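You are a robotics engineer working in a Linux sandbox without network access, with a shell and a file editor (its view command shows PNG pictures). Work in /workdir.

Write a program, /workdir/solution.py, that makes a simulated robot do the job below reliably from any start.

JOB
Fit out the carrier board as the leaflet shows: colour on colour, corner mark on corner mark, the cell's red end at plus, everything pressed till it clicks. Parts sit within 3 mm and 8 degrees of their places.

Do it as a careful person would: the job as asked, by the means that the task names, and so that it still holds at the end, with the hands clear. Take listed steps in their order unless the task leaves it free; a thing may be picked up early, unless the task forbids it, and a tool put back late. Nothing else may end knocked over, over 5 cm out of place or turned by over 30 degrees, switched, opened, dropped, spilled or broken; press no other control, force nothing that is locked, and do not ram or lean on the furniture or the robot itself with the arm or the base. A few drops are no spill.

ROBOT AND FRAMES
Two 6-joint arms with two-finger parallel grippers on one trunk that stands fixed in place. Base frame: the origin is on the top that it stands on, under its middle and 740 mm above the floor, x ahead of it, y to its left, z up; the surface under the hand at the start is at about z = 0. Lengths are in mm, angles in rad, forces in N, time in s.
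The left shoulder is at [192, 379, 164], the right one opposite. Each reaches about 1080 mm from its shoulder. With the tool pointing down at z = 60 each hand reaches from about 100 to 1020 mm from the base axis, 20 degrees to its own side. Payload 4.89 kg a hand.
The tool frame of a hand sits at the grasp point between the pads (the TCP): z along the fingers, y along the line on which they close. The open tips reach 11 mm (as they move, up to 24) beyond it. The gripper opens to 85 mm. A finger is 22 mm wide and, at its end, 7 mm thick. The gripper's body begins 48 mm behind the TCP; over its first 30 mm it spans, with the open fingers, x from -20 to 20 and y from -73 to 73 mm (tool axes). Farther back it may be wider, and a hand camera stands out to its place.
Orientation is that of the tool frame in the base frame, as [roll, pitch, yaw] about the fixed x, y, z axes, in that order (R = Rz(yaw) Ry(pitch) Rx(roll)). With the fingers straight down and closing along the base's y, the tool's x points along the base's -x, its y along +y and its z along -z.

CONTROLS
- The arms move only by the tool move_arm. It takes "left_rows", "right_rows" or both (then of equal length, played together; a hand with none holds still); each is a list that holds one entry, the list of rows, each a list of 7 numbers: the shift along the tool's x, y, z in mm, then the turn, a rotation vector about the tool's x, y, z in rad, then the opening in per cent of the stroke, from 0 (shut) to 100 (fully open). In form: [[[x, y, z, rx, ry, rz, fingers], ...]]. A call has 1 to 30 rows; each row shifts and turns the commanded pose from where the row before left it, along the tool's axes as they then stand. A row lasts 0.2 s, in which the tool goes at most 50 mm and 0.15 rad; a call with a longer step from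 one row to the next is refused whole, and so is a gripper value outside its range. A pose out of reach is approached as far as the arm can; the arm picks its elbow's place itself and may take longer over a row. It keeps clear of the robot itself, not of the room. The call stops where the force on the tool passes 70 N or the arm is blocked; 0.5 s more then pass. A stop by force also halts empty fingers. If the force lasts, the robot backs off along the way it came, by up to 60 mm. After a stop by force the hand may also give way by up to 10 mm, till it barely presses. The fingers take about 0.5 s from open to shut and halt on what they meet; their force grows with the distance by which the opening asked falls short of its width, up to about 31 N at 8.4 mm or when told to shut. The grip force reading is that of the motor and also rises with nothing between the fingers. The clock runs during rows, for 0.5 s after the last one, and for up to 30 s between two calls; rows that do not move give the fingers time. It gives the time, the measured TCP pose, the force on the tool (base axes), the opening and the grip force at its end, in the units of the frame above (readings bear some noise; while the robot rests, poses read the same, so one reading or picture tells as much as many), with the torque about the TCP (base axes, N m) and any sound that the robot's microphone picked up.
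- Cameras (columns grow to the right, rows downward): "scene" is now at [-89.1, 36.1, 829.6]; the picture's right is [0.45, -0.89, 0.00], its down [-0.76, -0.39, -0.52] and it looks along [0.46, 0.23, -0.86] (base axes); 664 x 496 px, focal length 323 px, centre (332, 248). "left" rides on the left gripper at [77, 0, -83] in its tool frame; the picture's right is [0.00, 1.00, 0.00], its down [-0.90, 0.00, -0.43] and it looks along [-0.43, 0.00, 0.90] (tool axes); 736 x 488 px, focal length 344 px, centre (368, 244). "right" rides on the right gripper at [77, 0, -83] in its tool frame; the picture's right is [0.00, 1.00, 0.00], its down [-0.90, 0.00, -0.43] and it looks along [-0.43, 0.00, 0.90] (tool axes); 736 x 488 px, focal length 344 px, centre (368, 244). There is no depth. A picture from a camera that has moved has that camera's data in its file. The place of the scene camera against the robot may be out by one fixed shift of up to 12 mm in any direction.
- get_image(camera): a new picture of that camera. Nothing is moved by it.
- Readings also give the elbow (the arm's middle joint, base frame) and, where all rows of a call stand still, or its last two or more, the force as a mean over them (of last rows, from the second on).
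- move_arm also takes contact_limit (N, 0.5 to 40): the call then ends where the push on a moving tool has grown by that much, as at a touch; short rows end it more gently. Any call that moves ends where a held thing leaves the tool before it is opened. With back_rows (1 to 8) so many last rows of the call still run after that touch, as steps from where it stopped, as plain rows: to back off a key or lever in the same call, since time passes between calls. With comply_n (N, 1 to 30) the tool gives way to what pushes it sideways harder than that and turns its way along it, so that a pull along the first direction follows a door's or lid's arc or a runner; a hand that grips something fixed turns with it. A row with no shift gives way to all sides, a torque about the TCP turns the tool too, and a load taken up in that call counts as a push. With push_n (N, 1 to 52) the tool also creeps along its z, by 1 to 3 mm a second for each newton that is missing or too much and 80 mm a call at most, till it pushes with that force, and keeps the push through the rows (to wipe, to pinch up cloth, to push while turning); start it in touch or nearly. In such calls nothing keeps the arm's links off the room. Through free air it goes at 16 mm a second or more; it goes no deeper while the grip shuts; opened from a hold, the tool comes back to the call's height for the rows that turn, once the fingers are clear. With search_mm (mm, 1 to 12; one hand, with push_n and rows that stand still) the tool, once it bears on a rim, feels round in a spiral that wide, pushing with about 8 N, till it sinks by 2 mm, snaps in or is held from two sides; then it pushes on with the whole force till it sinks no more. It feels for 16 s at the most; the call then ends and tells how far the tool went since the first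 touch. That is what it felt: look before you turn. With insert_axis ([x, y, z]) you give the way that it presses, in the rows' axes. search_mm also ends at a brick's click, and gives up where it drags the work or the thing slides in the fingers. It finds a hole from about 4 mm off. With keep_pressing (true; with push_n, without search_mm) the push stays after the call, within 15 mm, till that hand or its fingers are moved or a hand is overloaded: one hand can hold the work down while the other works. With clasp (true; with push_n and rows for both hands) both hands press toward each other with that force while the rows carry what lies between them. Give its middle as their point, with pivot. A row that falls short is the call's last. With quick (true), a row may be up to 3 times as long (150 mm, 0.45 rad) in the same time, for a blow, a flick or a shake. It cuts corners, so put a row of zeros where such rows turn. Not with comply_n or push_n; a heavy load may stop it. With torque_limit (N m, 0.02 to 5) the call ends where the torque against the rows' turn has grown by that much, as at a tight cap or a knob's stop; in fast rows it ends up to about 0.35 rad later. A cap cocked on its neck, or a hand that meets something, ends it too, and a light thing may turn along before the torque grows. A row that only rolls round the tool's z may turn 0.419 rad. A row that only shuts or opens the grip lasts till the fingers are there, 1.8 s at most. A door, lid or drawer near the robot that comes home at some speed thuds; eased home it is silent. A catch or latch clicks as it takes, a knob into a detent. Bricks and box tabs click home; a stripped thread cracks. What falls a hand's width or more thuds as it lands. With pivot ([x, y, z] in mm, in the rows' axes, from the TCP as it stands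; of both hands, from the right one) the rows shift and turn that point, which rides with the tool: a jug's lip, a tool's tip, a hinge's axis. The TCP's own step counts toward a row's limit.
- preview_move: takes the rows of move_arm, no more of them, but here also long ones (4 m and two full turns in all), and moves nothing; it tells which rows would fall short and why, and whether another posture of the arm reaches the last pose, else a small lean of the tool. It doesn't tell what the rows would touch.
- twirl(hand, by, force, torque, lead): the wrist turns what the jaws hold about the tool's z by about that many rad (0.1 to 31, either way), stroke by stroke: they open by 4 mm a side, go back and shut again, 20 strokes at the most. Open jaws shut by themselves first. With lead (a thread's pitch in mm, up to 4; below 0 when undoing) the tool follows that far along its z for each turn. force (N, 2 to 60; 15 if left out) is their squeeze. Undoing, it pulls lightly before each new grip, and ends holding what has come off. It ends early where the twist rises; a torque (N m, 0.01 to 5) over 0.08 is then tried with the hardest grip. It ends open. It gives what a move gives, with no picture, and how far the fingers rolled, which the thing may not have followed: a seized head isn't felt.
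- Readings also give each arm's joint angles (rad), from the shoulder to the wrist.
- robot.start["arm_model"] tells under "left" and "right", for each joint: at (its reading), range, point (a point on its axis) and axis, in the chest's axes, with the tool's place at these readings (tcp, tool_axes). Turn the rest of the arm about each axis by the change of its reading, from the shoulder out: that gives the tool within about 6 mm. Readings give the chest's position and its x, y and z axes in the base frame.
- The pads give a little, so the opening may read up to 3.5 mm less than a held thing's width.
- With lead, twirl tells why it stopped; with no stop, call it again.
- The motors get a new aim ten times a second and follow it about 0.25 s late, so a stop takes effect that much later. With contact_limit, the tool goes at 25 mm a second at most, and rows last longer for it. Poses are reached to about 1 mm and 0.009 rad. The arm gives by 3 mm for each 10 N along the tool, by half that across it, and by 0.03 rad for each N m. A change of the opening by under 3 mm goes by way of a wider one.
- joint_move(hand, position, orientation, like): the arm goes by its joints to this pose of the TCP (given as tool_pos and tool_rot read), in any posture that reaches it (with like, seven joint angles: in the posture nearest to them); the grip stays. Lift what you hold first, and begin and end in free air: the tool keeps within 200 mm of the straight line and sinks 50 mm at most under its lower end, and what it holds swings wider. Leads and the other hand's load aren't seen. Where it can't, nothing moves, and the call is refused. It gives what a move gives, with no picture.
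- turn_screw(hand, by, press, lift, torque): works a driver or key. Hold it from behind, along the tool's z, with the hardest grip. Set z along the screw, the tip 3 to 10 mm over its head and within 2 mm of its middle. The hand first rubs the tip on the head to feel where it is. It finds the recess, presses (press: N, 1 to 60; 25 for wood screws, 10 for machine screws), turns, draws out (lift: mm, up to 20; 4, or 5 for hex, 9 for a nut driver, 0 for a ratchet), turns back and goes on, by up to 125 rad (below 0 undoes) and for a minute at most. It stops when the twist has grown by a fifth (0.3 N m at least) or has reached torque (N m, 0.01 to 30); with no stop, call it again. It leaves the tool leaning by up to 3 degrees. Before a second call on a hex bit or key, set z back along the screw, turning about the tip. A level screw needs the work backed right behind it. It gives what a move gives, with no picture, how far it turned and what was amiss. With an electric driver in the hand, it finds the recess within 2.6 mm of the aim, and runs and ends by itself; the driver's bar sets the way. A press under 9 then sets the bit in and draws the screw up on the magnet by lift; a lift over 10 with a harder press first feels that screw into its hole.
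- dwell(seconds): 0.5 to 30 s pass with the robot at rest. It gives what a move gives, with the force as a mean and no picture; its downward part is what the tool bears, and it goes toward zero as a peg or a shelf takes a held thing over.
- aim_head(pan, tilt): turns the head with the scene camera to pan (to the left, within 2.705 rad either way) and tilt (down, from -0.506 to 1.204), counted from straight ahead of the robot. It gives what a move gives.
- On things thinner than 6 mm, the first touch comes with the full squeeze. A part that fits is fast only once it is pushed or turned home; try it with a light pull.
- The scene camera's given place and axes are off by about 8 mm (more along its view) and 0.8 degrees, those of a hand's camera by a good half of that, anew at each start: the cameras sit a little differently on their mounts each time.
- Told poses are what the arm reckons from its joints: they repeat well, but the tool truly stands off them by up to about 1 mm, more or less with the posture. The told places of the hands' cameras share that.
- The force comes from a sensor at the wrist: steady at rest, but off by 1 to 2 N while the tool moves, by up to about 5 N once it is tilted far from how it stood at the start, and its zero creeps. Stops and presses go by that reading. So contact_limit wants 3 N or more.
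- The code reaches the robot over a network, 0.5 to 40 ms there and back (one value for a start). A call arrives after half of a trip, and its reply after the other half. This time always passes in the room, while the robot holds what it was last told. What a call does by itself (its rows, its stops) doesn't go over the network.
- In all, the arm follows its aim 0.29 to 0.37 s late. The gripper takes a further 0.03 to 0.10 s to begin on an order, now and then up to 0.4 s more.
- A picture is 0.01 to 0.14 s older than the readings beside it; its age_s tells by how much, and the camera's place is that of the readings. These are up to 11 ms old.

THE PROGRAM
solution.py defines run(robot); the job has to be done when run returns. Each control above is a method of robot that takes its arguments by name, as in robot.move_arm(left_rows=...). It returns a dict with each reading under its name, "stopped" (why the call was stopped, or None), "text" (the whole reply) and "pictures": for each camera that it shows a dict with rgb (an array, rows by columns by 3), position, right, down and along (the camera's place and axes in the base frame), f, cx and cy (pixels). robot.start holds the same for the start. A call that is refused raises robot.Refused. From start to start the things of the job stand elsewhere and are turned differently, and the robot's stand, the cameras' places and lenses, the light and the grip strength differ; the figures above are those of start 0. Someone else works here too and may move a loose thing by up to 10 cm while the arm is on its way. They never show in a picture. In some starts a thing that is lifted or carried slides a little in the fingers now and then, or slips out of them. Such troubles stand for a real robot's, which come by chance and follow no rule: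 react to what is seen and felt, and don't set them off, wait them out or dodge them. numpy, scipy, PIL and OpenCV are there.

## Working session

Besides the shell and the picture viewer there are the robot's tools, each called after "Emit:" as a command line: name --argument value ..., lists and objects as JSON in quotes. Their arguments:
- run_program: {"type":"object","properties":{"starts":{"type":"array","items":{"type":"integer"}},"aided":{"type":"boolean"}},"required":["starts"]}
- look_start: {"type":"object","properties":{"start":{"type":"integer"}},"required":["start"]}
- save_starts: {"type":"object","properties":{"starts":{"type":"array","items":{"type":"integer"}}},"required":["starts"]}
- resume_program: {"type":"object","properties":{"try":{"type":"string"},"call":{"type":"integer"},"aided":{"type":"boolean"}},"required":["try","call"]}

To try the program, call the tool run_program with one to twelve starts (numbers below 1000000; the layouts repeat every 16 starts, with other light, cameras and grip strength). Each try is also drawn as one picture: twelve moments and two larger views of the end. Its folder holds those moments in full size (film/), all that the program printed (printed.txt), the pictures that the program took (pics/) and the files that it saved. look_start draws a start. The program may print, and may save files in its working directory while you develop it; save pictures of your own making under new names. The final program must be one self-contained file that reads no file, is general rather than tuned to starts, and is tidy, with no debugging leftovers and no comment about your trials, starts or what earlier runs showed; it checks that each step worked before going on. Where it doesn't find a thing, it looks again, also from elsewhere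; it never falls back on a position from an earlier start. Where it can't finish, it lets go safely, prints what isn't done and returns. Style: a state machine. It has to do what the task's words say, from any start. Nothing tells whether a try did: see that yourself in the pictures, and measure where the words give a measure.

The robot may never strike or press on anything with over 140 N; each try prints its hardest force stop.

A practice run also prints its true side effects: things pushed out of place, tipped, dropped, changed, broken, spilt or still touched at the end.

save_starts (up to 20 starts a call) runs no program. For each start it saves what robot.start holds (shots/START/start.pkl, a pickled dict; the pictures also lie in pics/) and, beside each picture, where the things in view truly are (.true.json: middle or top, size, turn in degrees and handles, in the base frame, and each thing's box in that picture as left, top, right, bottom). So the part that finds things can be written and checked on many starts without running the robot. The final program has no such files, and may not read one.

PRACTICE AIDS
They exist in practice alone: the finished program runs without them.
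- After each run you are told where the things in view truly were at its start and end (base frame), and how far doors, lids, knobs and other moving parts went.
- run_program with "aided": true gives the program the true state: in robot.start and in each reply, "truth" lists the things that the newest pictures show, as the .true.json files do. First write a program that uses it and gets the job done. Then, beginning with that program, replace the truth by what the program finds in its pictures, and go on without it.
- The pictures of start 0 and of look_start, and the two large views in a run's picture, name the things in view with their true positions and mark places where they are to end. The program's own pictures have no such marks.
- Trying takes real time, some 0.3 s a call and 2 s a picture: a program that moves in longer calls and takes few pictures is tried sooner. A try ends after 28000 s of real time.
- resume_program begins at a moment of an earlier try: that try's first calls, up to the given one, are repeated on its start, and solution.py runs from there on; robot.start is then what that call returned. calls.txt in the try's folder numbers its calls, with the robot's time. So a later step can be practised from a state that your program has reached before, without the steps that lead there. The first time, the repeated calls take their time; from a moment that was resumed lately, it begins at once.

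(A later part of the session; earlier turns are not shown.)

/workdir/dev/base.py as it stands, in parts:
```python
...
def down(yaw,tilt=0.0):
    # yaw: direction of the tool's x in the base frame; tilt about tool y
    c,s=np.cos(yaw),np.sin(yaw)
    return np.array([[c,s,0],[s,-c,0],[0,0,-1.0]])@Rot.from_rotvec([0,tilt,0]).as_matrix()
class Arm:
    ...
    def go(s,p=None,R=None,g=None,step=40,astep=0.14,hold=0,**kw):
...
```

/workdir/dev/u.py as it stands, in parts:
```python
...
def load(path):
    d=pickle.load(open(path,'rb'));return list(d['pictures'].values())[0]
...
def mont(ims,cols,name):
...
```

View /workdir/pics/a.png

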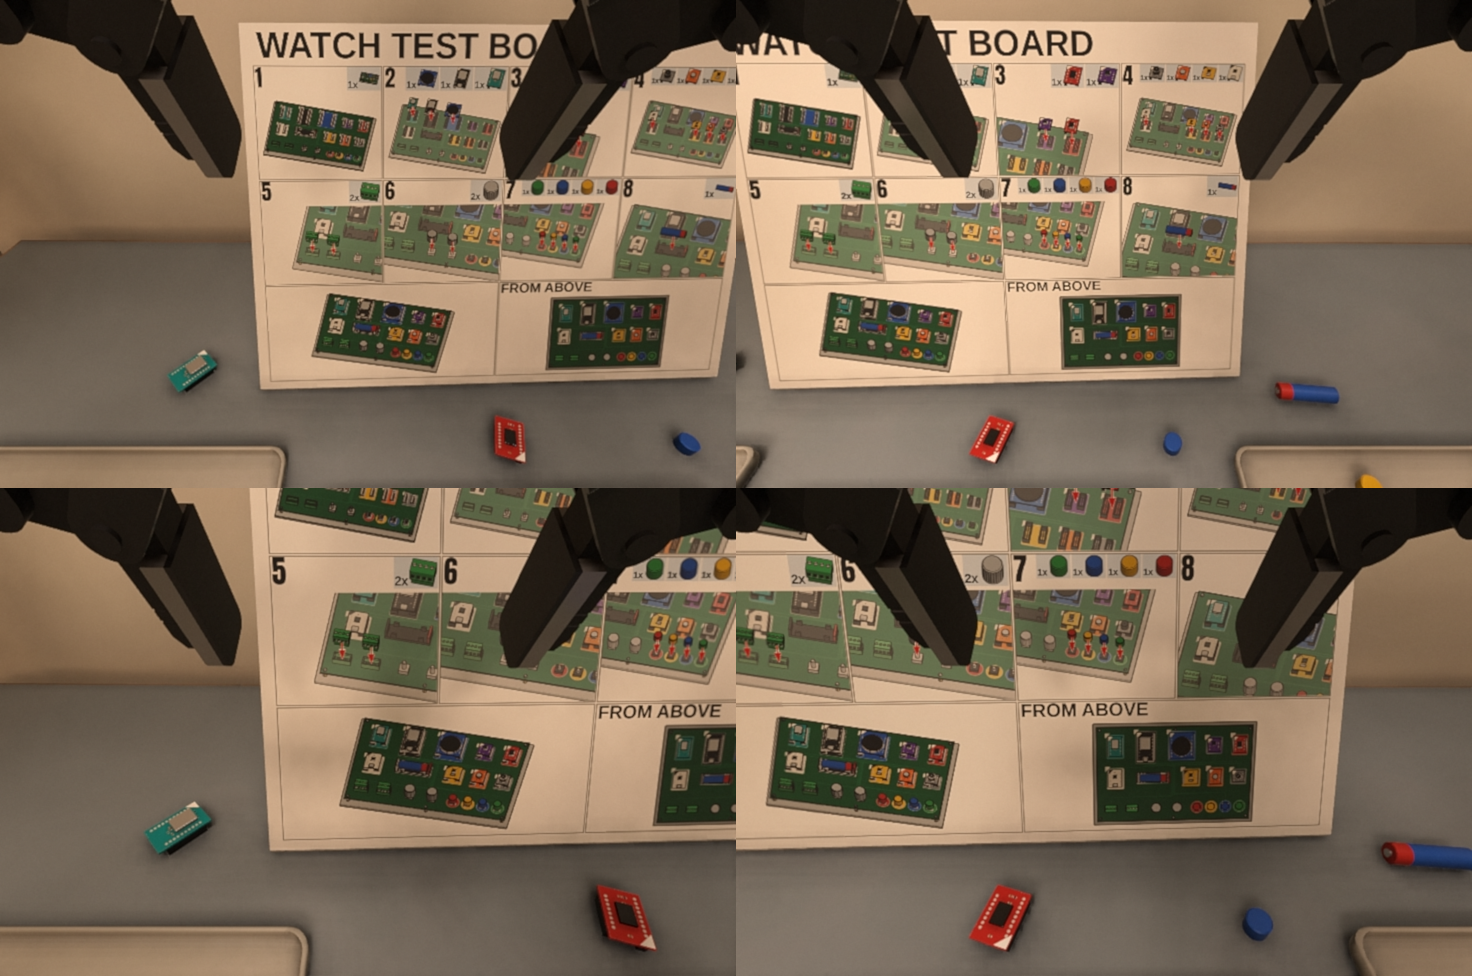

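View /workdir/pics/b.png

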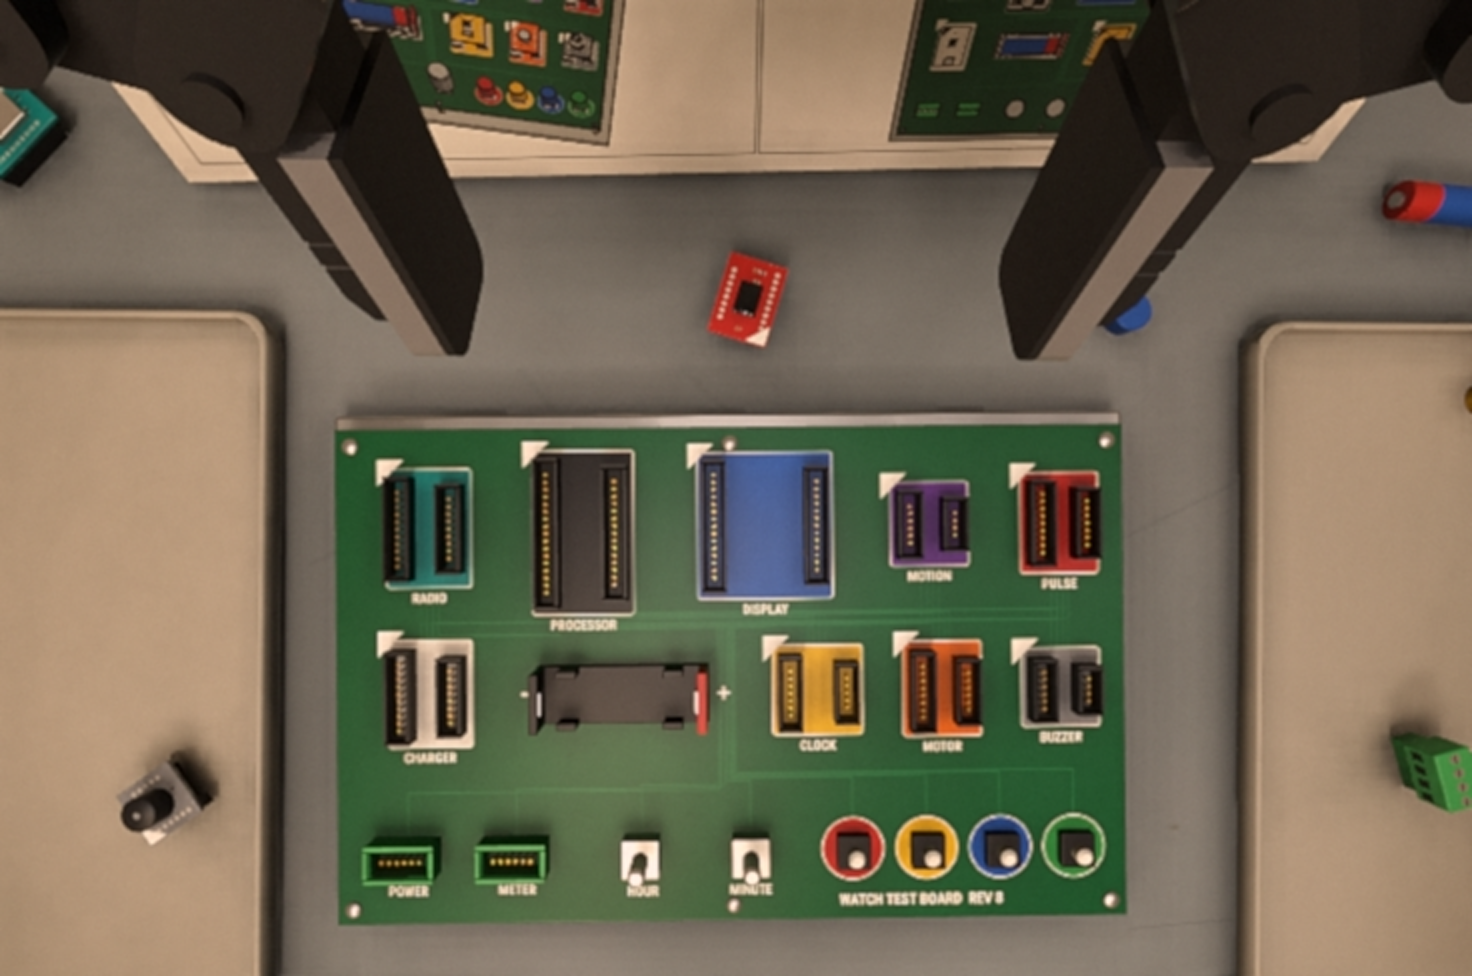

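View /workdir/pics/c.png

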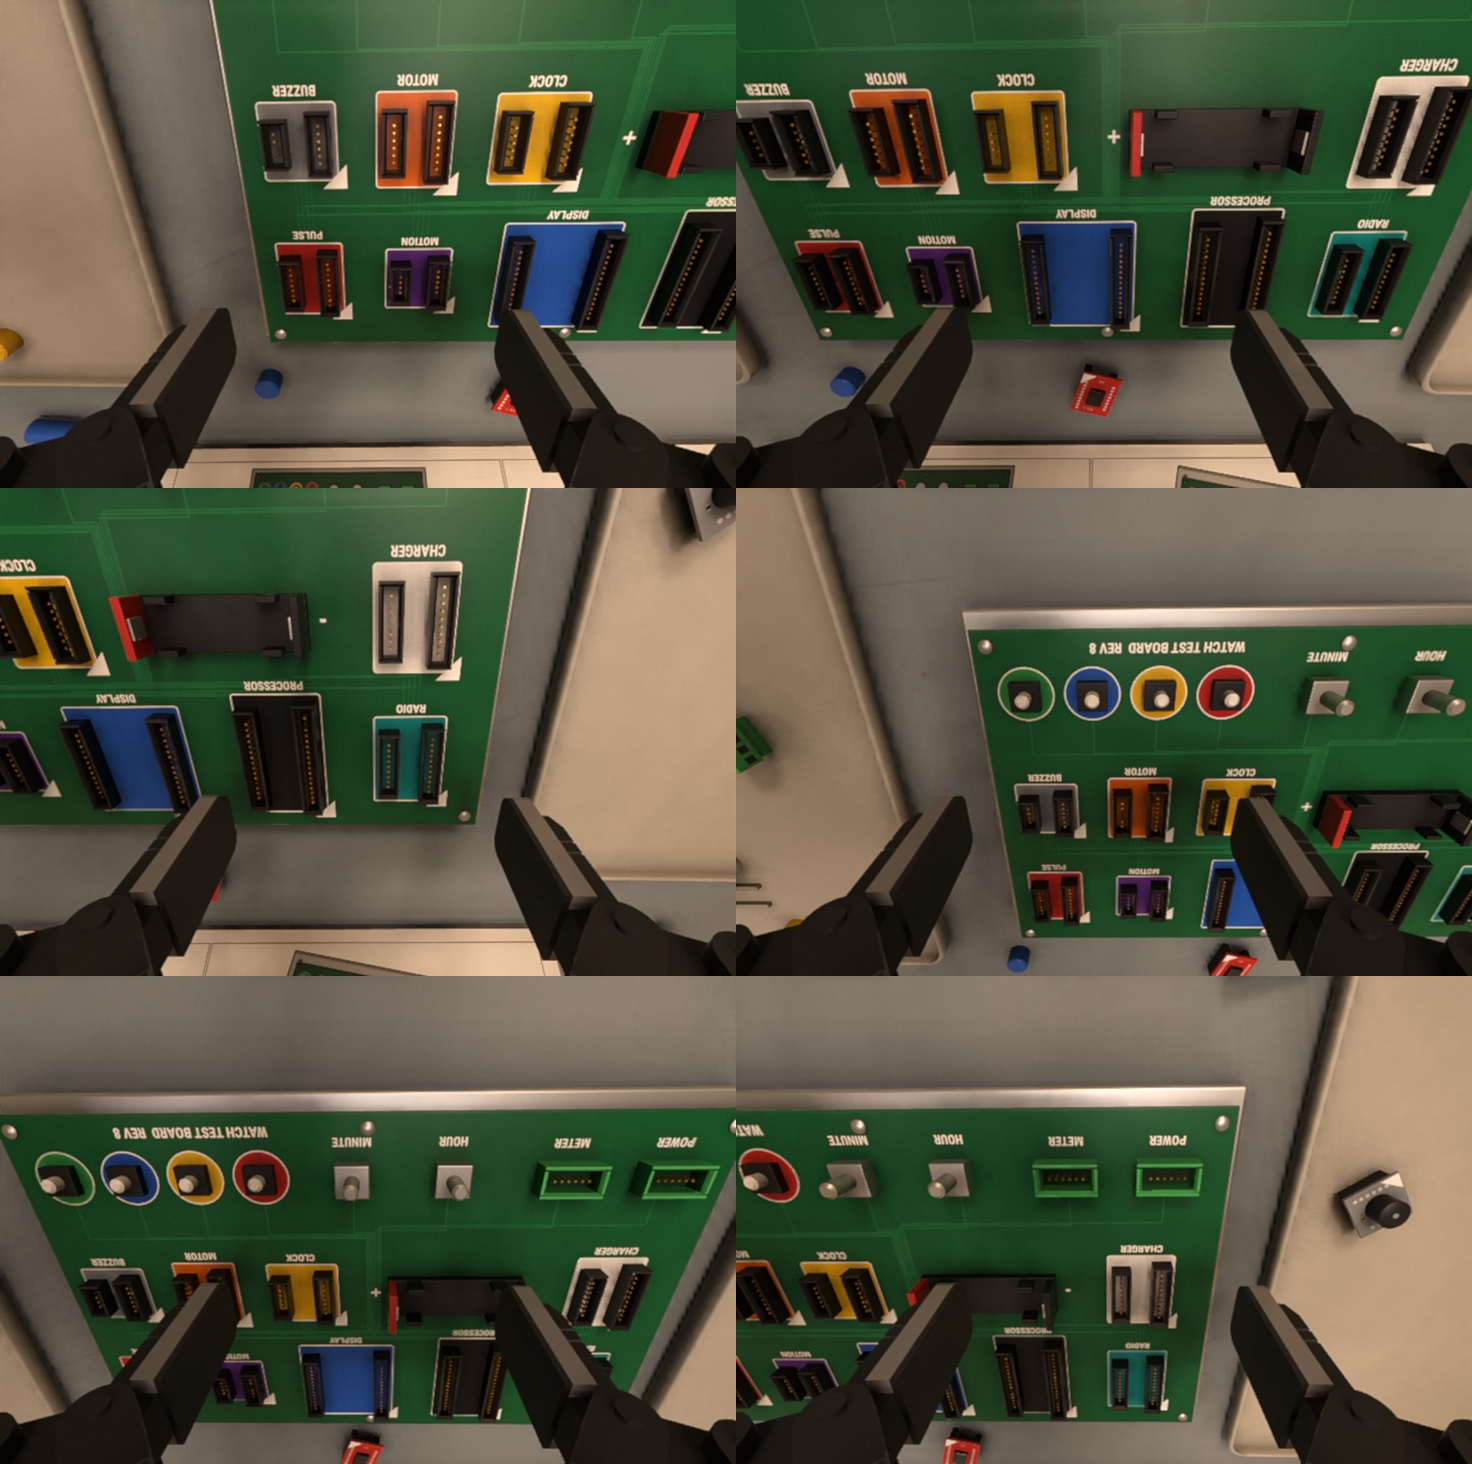

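View /workdir/pics/d.png

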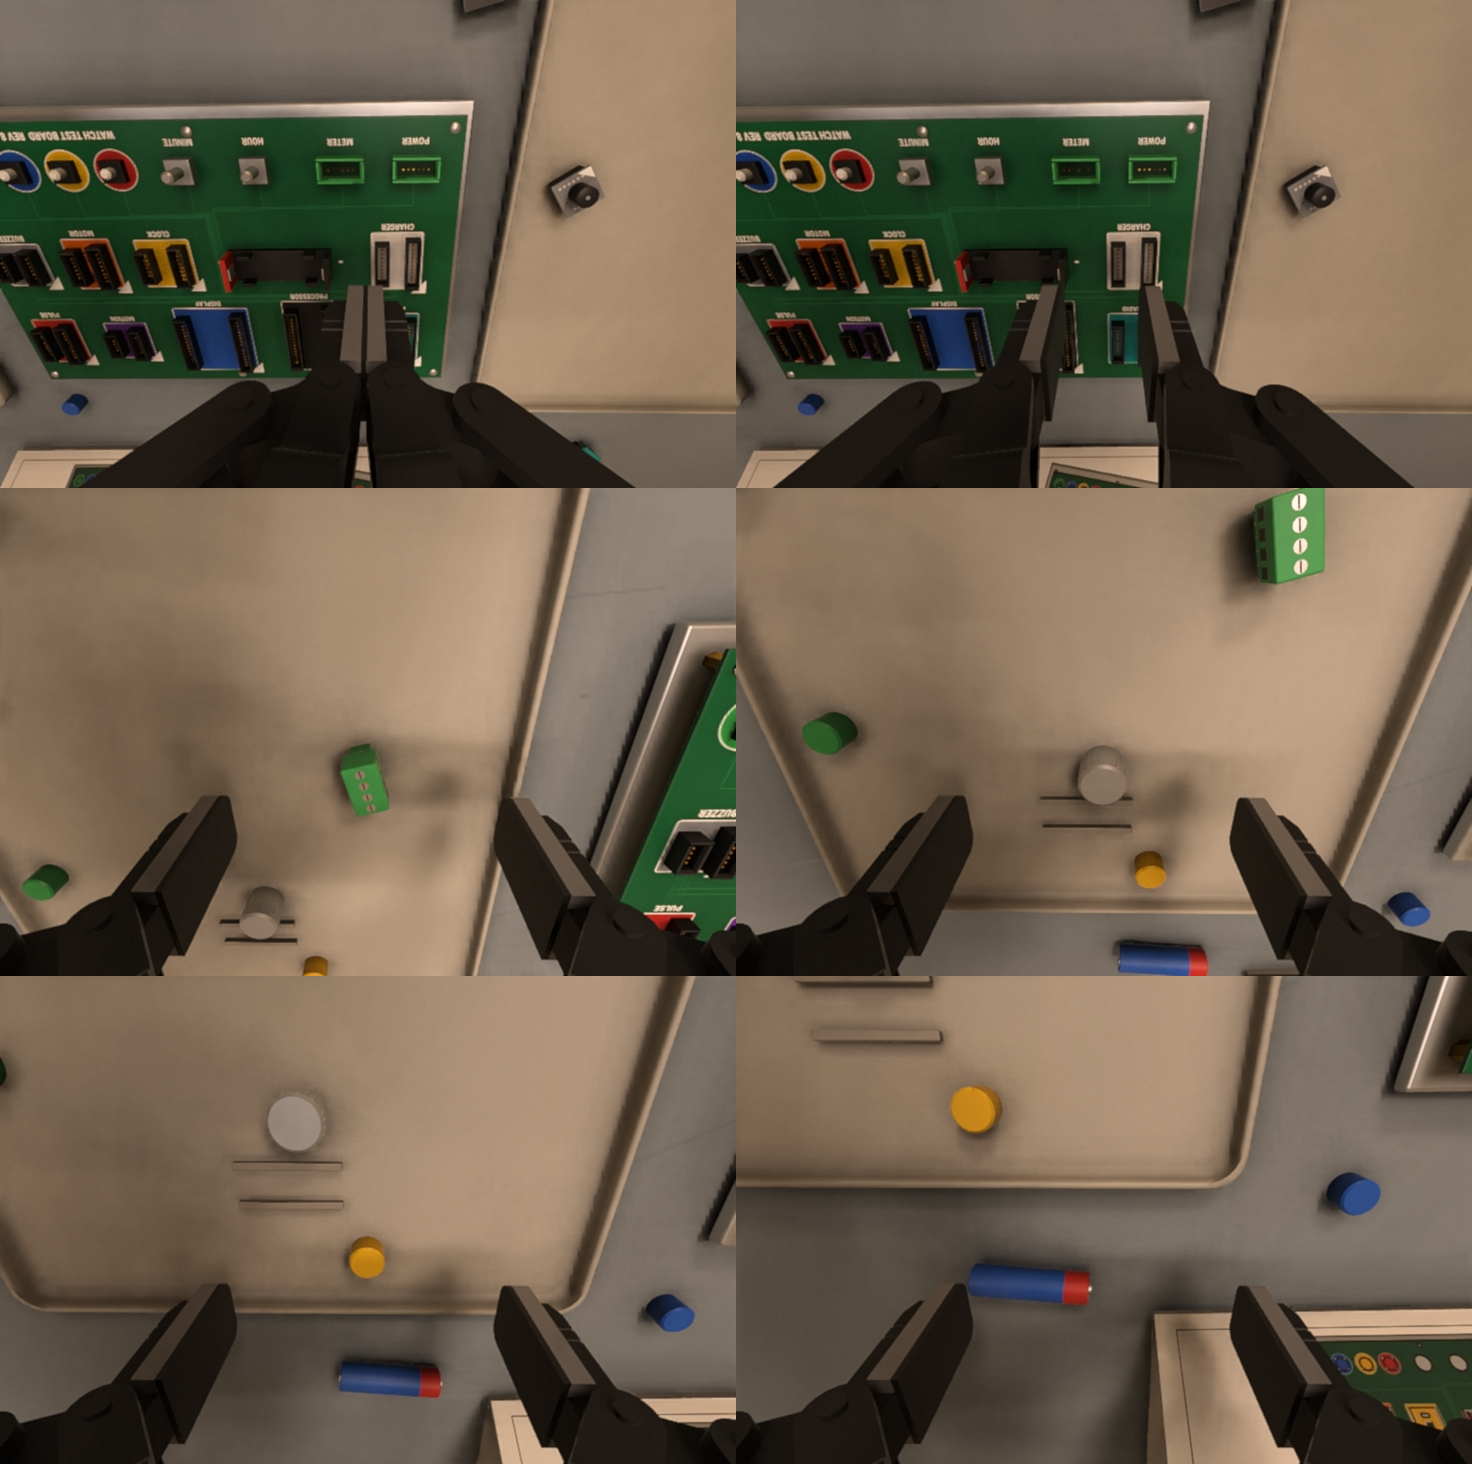

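```bash
cd /workdir; python3 -c "
from dev.u import *
ims=[]
for s in range(16):
    d=pickle.load(open(f'shots/{s}/start.pkl','rb'))
    o=[]
    for c in ['left','right']:
        im=d['pictures'][c]['rgb'];g=im.astype(np.float32).mean(2)
        gm=np.hypot(cv2.Sobel(g,-1,1,0),cv2.Sobel(g,-1,0,1));g2=cv2.GaussianBlur(g,(0,0),1.5);gm2=np.hypot(cv2.Sobel(g2,-1,1,0),cv2.Sobel(g2,-1,0,1))
        m=gm2>np.percentile(gm2,99)
        from scipy.spatial.transform import Rotation as Rot
        R=Rot.from_euler('xyz',d[c+'_tool_rot']).as_matrix();p=d['pictures'][c]
        o.append('%s sharp %.2f noise %.2f mean %s off %s'%(c,np.percentile(gm[m]/gm2[m],80),np.median(abs(g-cv2.blur(g,(3,3)))),im.mean((0,1)).round(),(R.T@(p['position']-d[c+'_tool_pos'])).round(1)))
        ims.append(cv2.resize(im,None,fx=.4,fy=.4,interpolation=cv2.INTER_AREA))
    print(s,*o)
mont(ims,6,'a')
"
```

```text
0 left sharp 2.31 noise 1.30 mean [115.  96.  75.] off [ 77.4  -0.4 -83. ] right sharp 2.50 noise 0.81 mean [115. 113.  99.] off [ 76.7   0.  -82.2]
1 left sharp 1.99 noise 0.70 mean [86. 83. 70.] off [ 77.7  -0.  -82.8] right sharp 1.94 noise 0.56 mean [124. 110.  90.] off [ 76.6   0.1 -82.3]
2 left sharp 1.98 noise 0.81 mean [104. 109.  97.] off [ 76.6  -0.6 -82.8] right sharp 2.10 noise 0.48 mean [80. 83. 75.] off [ 76.8  -0.2 -82.2]
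3 left sharp 1.86 noise 0.96 mean [111. 104.  88.] off [ 76.3   0.4 -82.9] right sharp 2.09 noise 0.52 mean [132. 128. 115.] off [ 76.9   0.1 -82.4]
4 left sharp 2.22 noise 0.81 mean [91. 96. 89.] off [ 77.3   0.2 -83.1] right sharp 2.24 noise 0.52 mean [107. 117. 116.] off [ 76.7  -0.3 -82.5]
5 left sharp 2.42 noise 0.74 mean [115. 115. 102.] off [ 77.6   0.3 -83.1] right sharp 2.07 noise 0.70 mean [ 99. 101.  97.] off [ 77.   -0.1 -82.1]
6 left sharp 2.03 noise 0.52 mean [107. 100.  88.] off [ 76.1   0.  -83.2] right sharp 2.00 noise 0.96 mean [111. 112. 104.] off [ 77.1  -0.  -82.5]
7 left sharp 2.15 noise 0.41 mean [85. 81. 74.] off [ 77.1  -0.8 -82.9] right sharp 2.23 noise 0.48 mean [105. 105. 100.] off [ 76.7   0.1 -82.2]
8 left sharp 1.71 noise 1.30 mean [87. 88. 82.] off [ 76.    0.5 -82.9] right sharp 1.76 noise 0.41 mean [82. 83. 79.] off [ 77.    0.  -82.5]
9 left sharp 2.04 noise 0.96 mean [102. 104.  93.] off [ 77.   -0.7 -83.3] right sharp 1.84 noise 1.04 mean [119. 123. 115.] off [ 76.5  -0.1 -82.5]
10 left sharp 2.03 noise 1.44 mean [105. 108.  93.] off [ 77.3   0.5 -82.9] right sharp 2.10 noise 0.93 mean [118. 119. 106.] off [ 76.7  -0.2 -82.5]
11 left sharp 2.37 noise 1.15 mean [94. 91. 78.] off [ 76.7  -0.4 -81. ] right sharp 2.21 noise 1.67 mean [ 95. 100.  91.] off [ 76.7   0.2 -82. ]
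12 left sharp 2.36 noise 1.33 mean [131. 134. 125.] off [ 77.7  -0.  -82.9] right sharp 2.23 noise 0.63 mean [121. 121. 110.] off [ 76.6  -0.1 -82.6]
13 left sharp 2.16 noise 0.48 mean [89. 88. 79.] off [ 77.4  -0.9 -83. ] right sharp 2.27 noise 0.85 mean [95. 96. 90.] off [ 76.5  -0.3 -82.2]
14 left sharp 2.26 noise 1.11 mean [104.  98.  85.] off [ 76.3  -0.6 -83. ] right sharp 2.38 noise 1.15 mean [138. 130. 117.] off [ 76.9   0.3 -82.1]
15 left sharp 2.18 noise 0.89 mean [105. 105.  93.] off [ 76.5   0.9 -83.1] right sharp 2.07 noise 1.56 mean [107. 104.  92.] off [ 76.8   0.  -82.5]
```

View /workdir/pics/a.png

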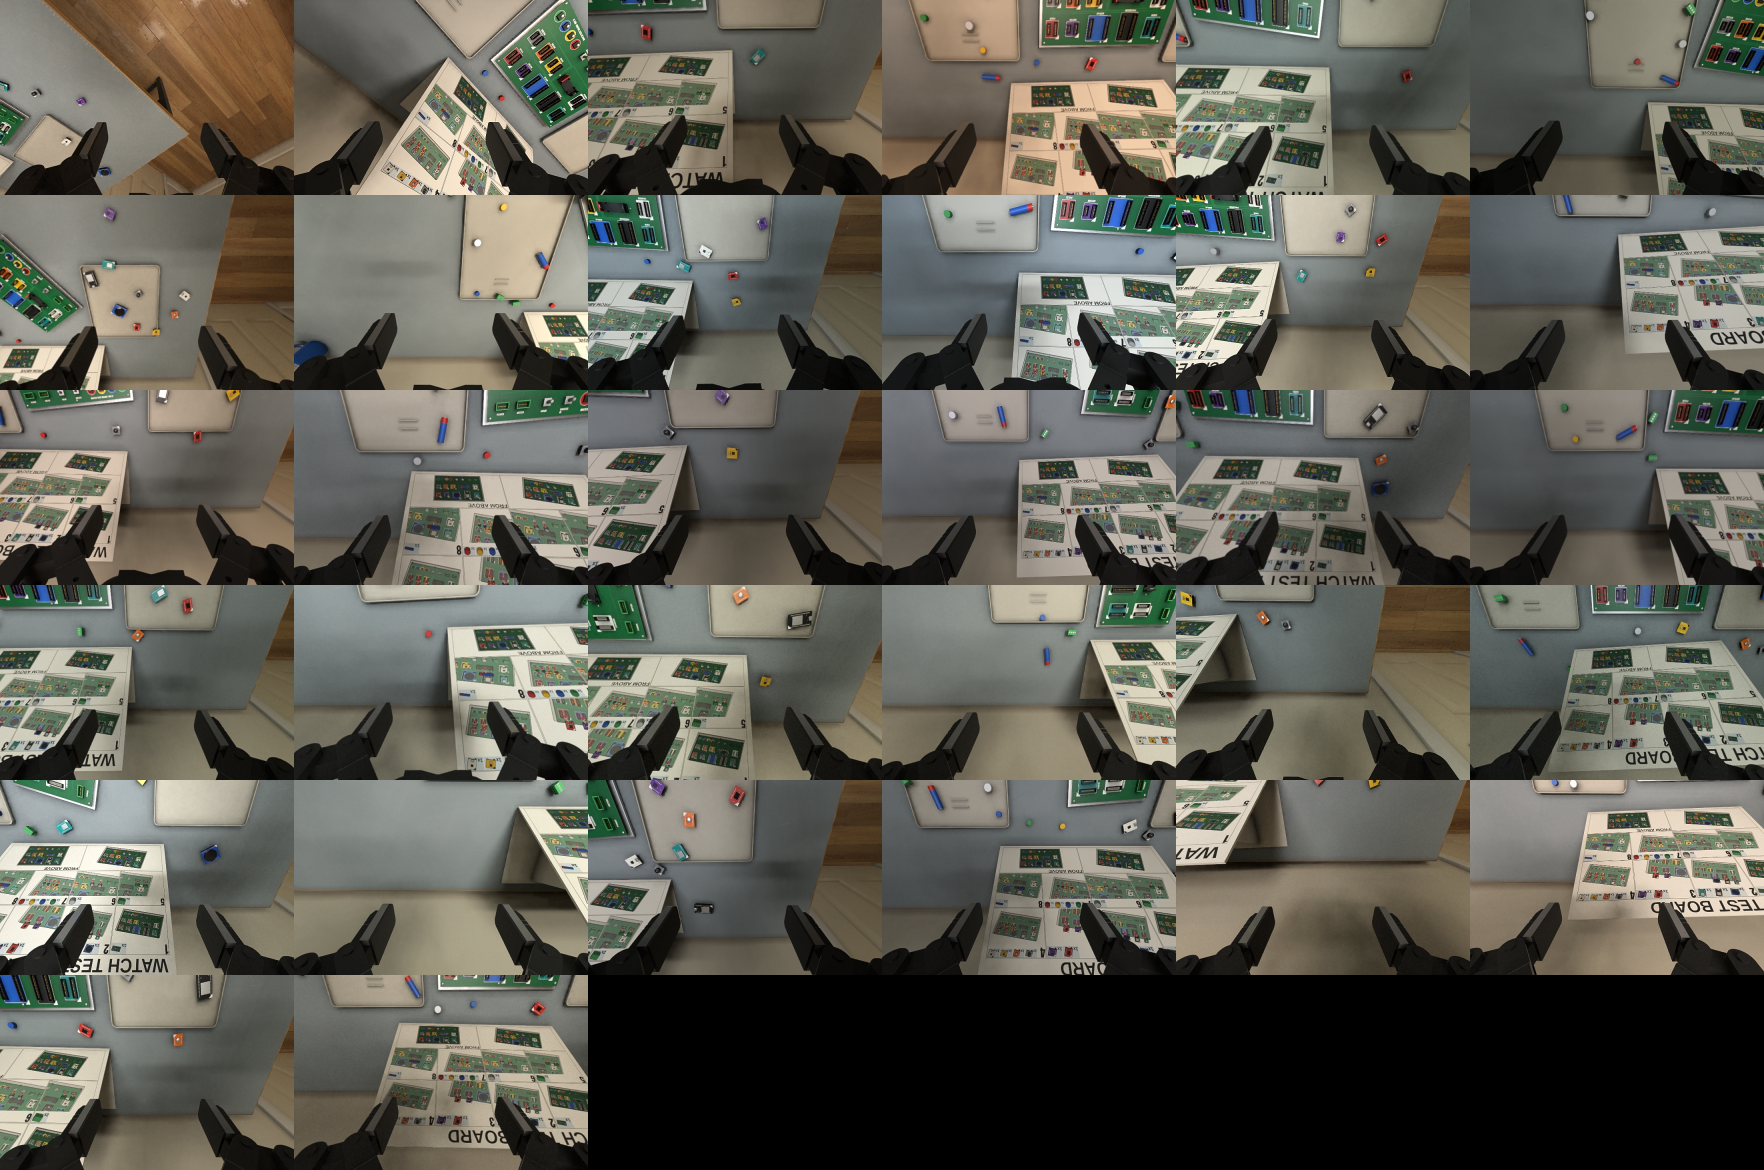

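```bash
cd /workdir; cat >> dev/base.py <<'EOF'
def shot(A,name):
    d=dict(A.r.get_image(camera=A.side));d['last']={k:v for k,v in A.last.items() if k!='pictures'}
    pickle.dump(d,open(name+'.pkl','wb'));return d
def turn(A,p,y0,y1,tilt=0):
    n=int(abs(y1-y0)/2.5)+1;p0=A.p.copy()
    for i in range(1,n+1):
        A.go(p0+(np.array(p)-p0)*i/n,down(y0+(y1-y0)*i/n,tilt))
def over(xy,yaw,z,off):
    return [xy[0]-off*np.cos(yaw),xy[1]-off*np.sin(yaw),z]
EOF
cat dev/base.py > solution.py; cat >> solution.py <<'EOF'
def run(robot):
    L=Arm(robot,'left');R=Arm(robot,'right');pi=np.pi
    L.go([450,500,300])
    B=(287,20)
    for A,c in ((R,pi+0.9),(L,pi-0.9)):
        y=pi;k=0
        for dy,z,t in [(0,150,0),(0,220,0.3),(0,100,0.4),(1.3,150,0),(2.6,150,0),(2.6,90,0),(-1.3,150,0),(-2.6,150,0),(-2.6,90,0)]:
            turn(A,over(B,c+dy,z,20 if t==0 else -20),y,c+dy,t);y=c+dy;shot(A,'b%s%d'%(A.side[0],k));k+=1
        if A is R:
            for x in (280,340,400):
                for yy in (-90,-20,50,120):
                    turn(A,[x,yy,55],y,pi);y=pi;shot(A,'br%d'%k);k+=1
            for i,yy in enumerate((120,-60)):
                A.go([560,yy,120],down(pi,-0.5));A.go([600,yy,115],down(pi,-0.5),contact_limit=4);shot(A,'leaf%d'%i);A.go([560,yy,120])
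            A.go([400,-100,100],down(pi))
            parts={'term':(117,-144),'knob':(390,-283),'cell':(347,-335)}
        else:
            parts={'teal':(367,429),'black':(149,140),'purple':(262,241),'red':(463,264),'yellow':(471,400),'grey':(82,130),'blue':(287,391),'orange':(90,204)}
        for n,p in parts.items():
            b=np.array([60,420 if A is L else -420]);d=np.array(p)-b;az=np.arctan2(d[1],d[0])
            sg=1 if A is L else -1
            for j,(dy,off) in enumerate([(0,70),(sg*1.2,50),(sg*1.2,10)]):
                yaw=az+pi+dy
                if j==0:
                    A.go([A.p[0],A.p[1],100]);A.go([330,sg*150,100]);turn(A,over(p,yaw,100,off),y,yaw);y=yaw
                turn(A,over(p,yaw,45,off),y,yaw);y=yaw;shot(A,'%s%d'%(n,j))
        A.go([A.p[0],A.p[1],100]);A.go([330,sg*150,100])
        turn(A,[450,0,60],y,pi)
        for g in (100,70,50,35,20,0):
            A.go([450,0,35],g=g,hold=3);shot(A,'g%s%d'%(A.side[0],g))
            r=A.go([450,0,5],step=1,contact_limit=4);print(r['text'].split('\n')[0],r[A.side+'_tool_pos'])
        A.go([450,0,100],g=100);A.go([450,sg*500,300])
EOF
```

```text
(no output)
```

Emit:
run_program --starts '[14]' --aided true

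```text
start 14: the program ran to its end; ended at 270 s after 220 calls; force stops 0; side effects: none; picture: runs/004_start14/film.png
truly, at the start (base frame, mm): green carrier board middle [287.0, 20.0, 18.0], turned -89.0 degrees; teal radio module middle [367.0, 429.0, 11.0], turned 174.0 degrees; black processor module middle [149.0, 140.0, 7.0], turned 5.0 degrees; blue display module middle [287.0, 391.0, 11.0], turned 52.0 degrees; purple motion sensor module middle [262.0, 241.0, 10.0], turned -118.0 degrees; red pulse sensor module middle [463.0, 264.0, 6.0], turned -51.0 degrees; yellow clock module middle [471.0, 400.0, 7.0], turned -69.0 degrees; orange vibration module middle [90.0, 204.0, 7.0], turned 98.0 degrees; grey buzzer module middle [82.0, 130.0, 10.0], turned 166.0 degrees; green terminal block middle [117.0, -144.0, 10.0], turned 161.0 degrees; knurled silver knob middle [128.0, -49.0, 8.0], turned 132.0 degrees; knurled silver knob middle [390.0, -283.0, 12.0], turned 85.0 degrees; yellow button cap middle [115.0, -239.0, 5.0], turned -12.0 degrees; blue button cap middle [386.0, -332.0, 9.0], turned 81.0 degrees; green button cap middle [158.0, -350.0, 9.0], turned -116.0 degrees; blue lithium cell middle [347.0, -335.0, 11.0], turned 75.0 degrees
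truly, at the end (base frame, mm): green carrier board middle [287.0, 20.0, 18.0], turned -89.0 degrees; teal radio module middle [367.0, 429.0, 11.0], turned 174.0 degrees; black processor module middle [149.0, 140.0, 7.0], turned 5.0 degrees; blue display module middle [287.0, 391.0, 11.0], turned 52.0 degrees; purple motion sensor module middle [262.0, 241.0, 10.0], turned -118.0 degrees; red pulse sensor module middle [463.0, 264.0, 6.0], turned -51.0 degrees; yellow clock module middle [472.0, 341.0, 7.0], turned -70.0 degrees; orange vibration module middle [90.0, 204.0, 7.0], turned 98.0 degrees; grey buzzer module middle [82.0, 130.0, 10.0], turned 166.0 degrees; green terminal block middle [117.0, -144.0, 10.0], turned 161.0 degrees; green terminal block middle [107.0, -310.0, 10.0], turned 6.0 degrees; knurled silver knob middle [128.0, -49.0, 8.0], turned 132.0 degrees; knurled silver knob middle [390.0, -283.0, 12.0], turned 85.0 degrees; yellow button cap middle [115.0, -239.0, 5.0], turned -12.0 degrees; blue button cap middle [386.0, -332.0, 9.0], turned 81.0 degrees; blue lithium cell middle [347.0, -335.0, 11.0], turned 75.0 degrees
ked; the commanded pose now lies on the row's line, as far along as the tool got
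left go [450.   0.   5.] err [39.6 -2.7  6.6] [ 0.0016  0.002  -0.0016] F [0.1, -0.8, -0.1] w 85.3 0.7 t 241.0 []
t: 241.0 [489.6, -2.7, 11.6]
left go [450.   0.  35.] err [ 0.2  0.3 -0.7] [ 0.    -0.002 -0.002] F [0.5, -0.7, -0.6] w 59.9 0.0 t 242.6 []
STOPPED stopped in row 18 (left hand): the force on the tool changed by as much as was asked; the commanded pose now lies on the row's line, as far along as the tool got
left go [450.   0.   5.] err [-0.1 -0.  14.8] [ 0.    -0.002 -0.002] F [0.5, -0.6, 0.6] w 59.9 0.4 t 246.7 []
t: 246.7 [449.9, -0.0, 19.8]
left go [450.   0.  35.] err [-0.4 -0.1 -0.3] [-0.     0.002  0.002] F [0.4, -0.2, -0.4] w 42.4 0.0 t 248.2 []
STOPPED stopped in row 15 (left hand): the force on the tool changed by as much as was asked; the commanded pose now lies on the row's line, as far along as the tool got
left go [450.   0.   5.] err [ 0.3  0.1 18.2] [-0.     0.002 -0.   ] F [0.2, -0.4, 0.5] w 42.4 0.1 t 251.8 []
t: 251.8 [450.3, 0.1, 23.2]
left go [450.   0.  35.] err [-0.1  0.3 -0.4] [ 0.    -0.002  0.   ] F [0.4, -0.3, -0.5] w 29.7 0.0 t 253.2 []
STOPPED stopped in row 13 (left hand): the force on the tool changed by as much as was asked; the commanded pose now lies on the row's line, as far along as the tool got
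left go [450.   0.   5.] err [ 0.  -0.1 19.3] [ 0.    -0.002  0.   ] F [-0.2, -0.7, 0.1] w 29.7 0.1 t 256.3 []
t: 256.3 [450.0, -0.1, 24.3]
left go [450.   0.  35.] err [-0.1  0.2 -0.2] [0. 0. 0.] F [0.1, -0.2, -0.7] w 16.7 0.0 t 257.7 []
STOPPED stopped in row 14 (left hand): the force on the tool changed by as much as was asked; the commanded pose now lies on the row's line, as far along as the tool got
left go [450.   0.   5.] err [ 0.2 -0.1 19.9] [0. 0. 0.] F [-0.1, -0.4, 0.2] w 16.7 0.1 t 261.0 []
t: 261.0 [450.2, -0.1, 24.9]
left go [450.   0.  35.] err [-0.2  0.2  0.3] [0. 0. 0.] F [-0.3, -0.4, -0.4] w 0.0 33.9 t 262.4 []
STOPPED stopped in row 13 (left hand): the force on the tool changed by as much as was asked; the commanded pose now lies on the row's line, as far along as the tool got
left go [450.   0.   5.] err [-0.2  0.  19.8] [0. 0. 0.] F [0.5, -0.3, 0.3] w 0.0 34.7 t 265.5 []
t: 265.5 [449.8, 0.0, 24.8]
left go [450.   0. 100.] err [-0.4  0.2  0.1] [-0.0052 -0.003  -0.    ] F [-0.3, -0.3, -0.2] w 85.3 0.1 t 266.6 []
left go [450. 500. 300.] err [-0.4 -0.2  0.7] [0.006 0.    0.002] F [0.3, -0.5, -0.1] w 85.3 0.0 t 270.0 []
```

```bash
cd /workdir; grep -A1 STOP runs/004_start14/printed.txt | cut -c1-130 | grep -v '^--' | grep -v 'as much as was' | head -40; grep -n 'left go' runs/004_start14/printed.txt | awk -F'err' '{print substr($2,1,19)}' | tr '\n' ' '; python3 -c "
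from dev.u import *
D='runs/004_start14/'
mont([cv2.resize(load(D+'leaf%d.pkl'%i)['rgb'][::-1,::-1][40:440],None,fx=2,fy=2,interpolation=cv2.INTER_CUBIC) for i in (0,)],1,'a')
"
```

```text
right go [600. 120. 115.] err [-38.9  -0.5   7.9] [ 0.0187 -0.0059  0.0111] F [-0.1, -1.5, 0.4] w 85.3 0.2 t 43.4 []
right go [600. -60. 115.] err [-39.7   1.    6.7] [-0.0117 -0.001  -0.0093] F [-0.9, -0.8, 1.8] w 85.6 0.4 t 46.9 []
STOPPED stopped in row 3 (right hand): the held thing left the tool; the commanded pose is now the measured one
right go [ 400. -100.  100.] err [137.8  32.6  14.8] [-0.0039 -0.433  -0.0023] F [1.6, -1.1, 0.1] w 85.3 0.1 t 48.7 []
right go [450.   0.   5.] err [0.7 0.4 5.9] [ 0.0006  0.002  -0.0016] F [0.3, 0.2, 1.0] w 85.3 0.2 t 89.1 []
right go [450.   0.   5.] err [-0.5 -0.7 14.1] [0. 0. 0.] F [0.8, 0.0, 1.1] w 59.1 0.1 t 94.9 []
right go [450.   0.   5.] err [-0.3  0.7 17.2] [0. 0. 0.] F [0.2, 0.0, 0.6] w 42.9 0.1 t 100.0 []
right go [450.   0.   5.] err [ 0.4 -0.1 18.5] [0. 0. 0.] F [0.4, -0.2, 1.1] w 29.7 0.0 t 104.6 []
right go [450.   0.   5.] err [ 0.2 -0.3 19.4] [0. 0. 0.] F [0.2, -0.3, 1.2] w 17.6 0.0 t 109.5 []
right go [450.   0.   5.] err [-0.1 -0.4 19. ] [0. 0. 0.] F [-0.1, -0.1, 0.7] w 0.0 35.6 t 114.1 []
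left go [450.   0.   5.] err [39.6 -2.7  6.6] [ 0.0016  0.002  -0.0016] F [0.1, -0.8, -0.1] w 85.3 0.7 t 241.0 []
left go [450.   0.   5.] err [-0.1 -0.  14.8] [ 0.    -0.002 -0.002] F [0.5, -0.6, 0.6] w 59.9 0.4 t 246.7 []
left go [450.   0.   5.] err [ 0.3  0.1 18.2] [-0.     0.002 -0.   ] F [0.2, -0.4, 0.5] w 42.4 0.1 t 251.8 []
left go [450.   0.   5.] err [ 0.  -0.1 19.3] [ 0.    -0.002  0.   ] F [-0.2, -0.7, 0.1] w 29.7 0.1 t 256.3 []
left go [450.   0.   5.] err [ 0.2 -0.1 19.9] [0. 0. 0.] F [-0.1, -0.4, 0.2] w 16.7 0.1 t 261.0 []
left go [450.   0.   5.] err [-0.2  0.  19.8] [0. 0. 0.] F [0.5, -0.3, 0.3] w 0.0 34.7 t 265.5 []
 [-0.4 -0.1 -0.2] [  [ 0.17 -0.53 -0.3   [0.73 0.03 0.2 ] [  [ 0.33  0.03 -0.4   [ 0.28 -0.29 -0.3   [ 1.08 -0.23 -0.2   [ 0.38 -0.33 -0.4   [ 0.97 -0.43 -0.9   [ 0.47 -0.43 -1.4   [ 1.03 -0.22 -1.7   [ 0.23  0.08 -1.8   [ 0.53 -0.02 -1.5   [ 0.4 -1.4 -1.7] [  [ 0.72 -0.13 -1.7   [ 0.33  0.05 -1.4   [-0.07  0.05 -0.8   [ 0.16 -0.81 -1.5   [-0.05 -0.02 -1.5   [ 0.15 -0.02 -1.2   [ 0.2 -1.6 -1.3] [  [ 0.7  -1.39 -1.8   [ 1.1  -0.89 -1.2   [ 0.5  -1.35 -1.3   [ 0.22 -1.47 -1.5   [ 0.12 -0.87 -1.6   [ 1.4 -1.1 -1.5] [  [ 0.21 -0.98 -1.2   [ 0.21 -1.18 -1.2   [ 0.13 -0.76 -1.5   [ 0.01 -0.87 -1.6   [ 0.01 -0.77 -1.3   [ 0.4 -0.7 -1.4] [  [ 0.42 -0.03 -1.1   [-0.08 -0.03 -1.7   [-0.42  0.08 -1.2   [ 0.26 -0.38 -1.3   [-0.14 -0.38 -0.6   [-0.1 -0.9 -1.6] [  [-0.02  0.6  -1.4   [ 0.08  0.1  -0.9   [-0.56 -0.37 -1.2   [-0.67 -0.73 -2.    [-0.47 -0.43 -0.8   [ 0.1 -1.1 -0.8] [  [ 0.75 -1.6  -1.3   [ 1.  -2.  -1.4] [  [ 0.7 -1.4 -1.5] [  [ 0.66 -1.86 -1.4   [ 1.23 -2.19 -1.6   [ 0.43 -1.99 -1.9   [ 0.6 -0.9 -1.8] [  [-0.74 -1.43 -1.4   [-0.34 -1.23 -1.1   [-0.28 -1.43 -1.8   [ 3.02  5.51 -1.4   [ 2.72  5.41 -1.2   [ 3.5  5.4 -1. ] [  [ 3.99  5.27 -1.6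   [ 3.77  5.43 -1.8   [ 4.37  4.93 -1.3   [ 3.55  5.33 -2.2   [39.37 -3.59 -1.    [39.07 -3.19 -1.7   [39.2 -2.6 -1.7] [  [39.8 -2.7 -1.5] [  [39.5 -2.7 -1.3] [  [39.6 -2.7  6.6] [  [ 0.2  0.3 -0.7] [  [-0.1 -0.  14.8] [  [-0.4 -0.1 -0.3] [  [ 0.3  0.1 18.2] [  [-0.1  0.3 -0.4] [  [ 0.  -0.1 19.3] [  [-0.1  0.2 -0.2] [  [ 0.2 -0.1 19.9] [  [-0.2  0.2  0.3] [  [-0.2  0.  19.8] [  [-0.4  0.2  0.1] [  [-0.4 -0.2  0.7] [ 
```

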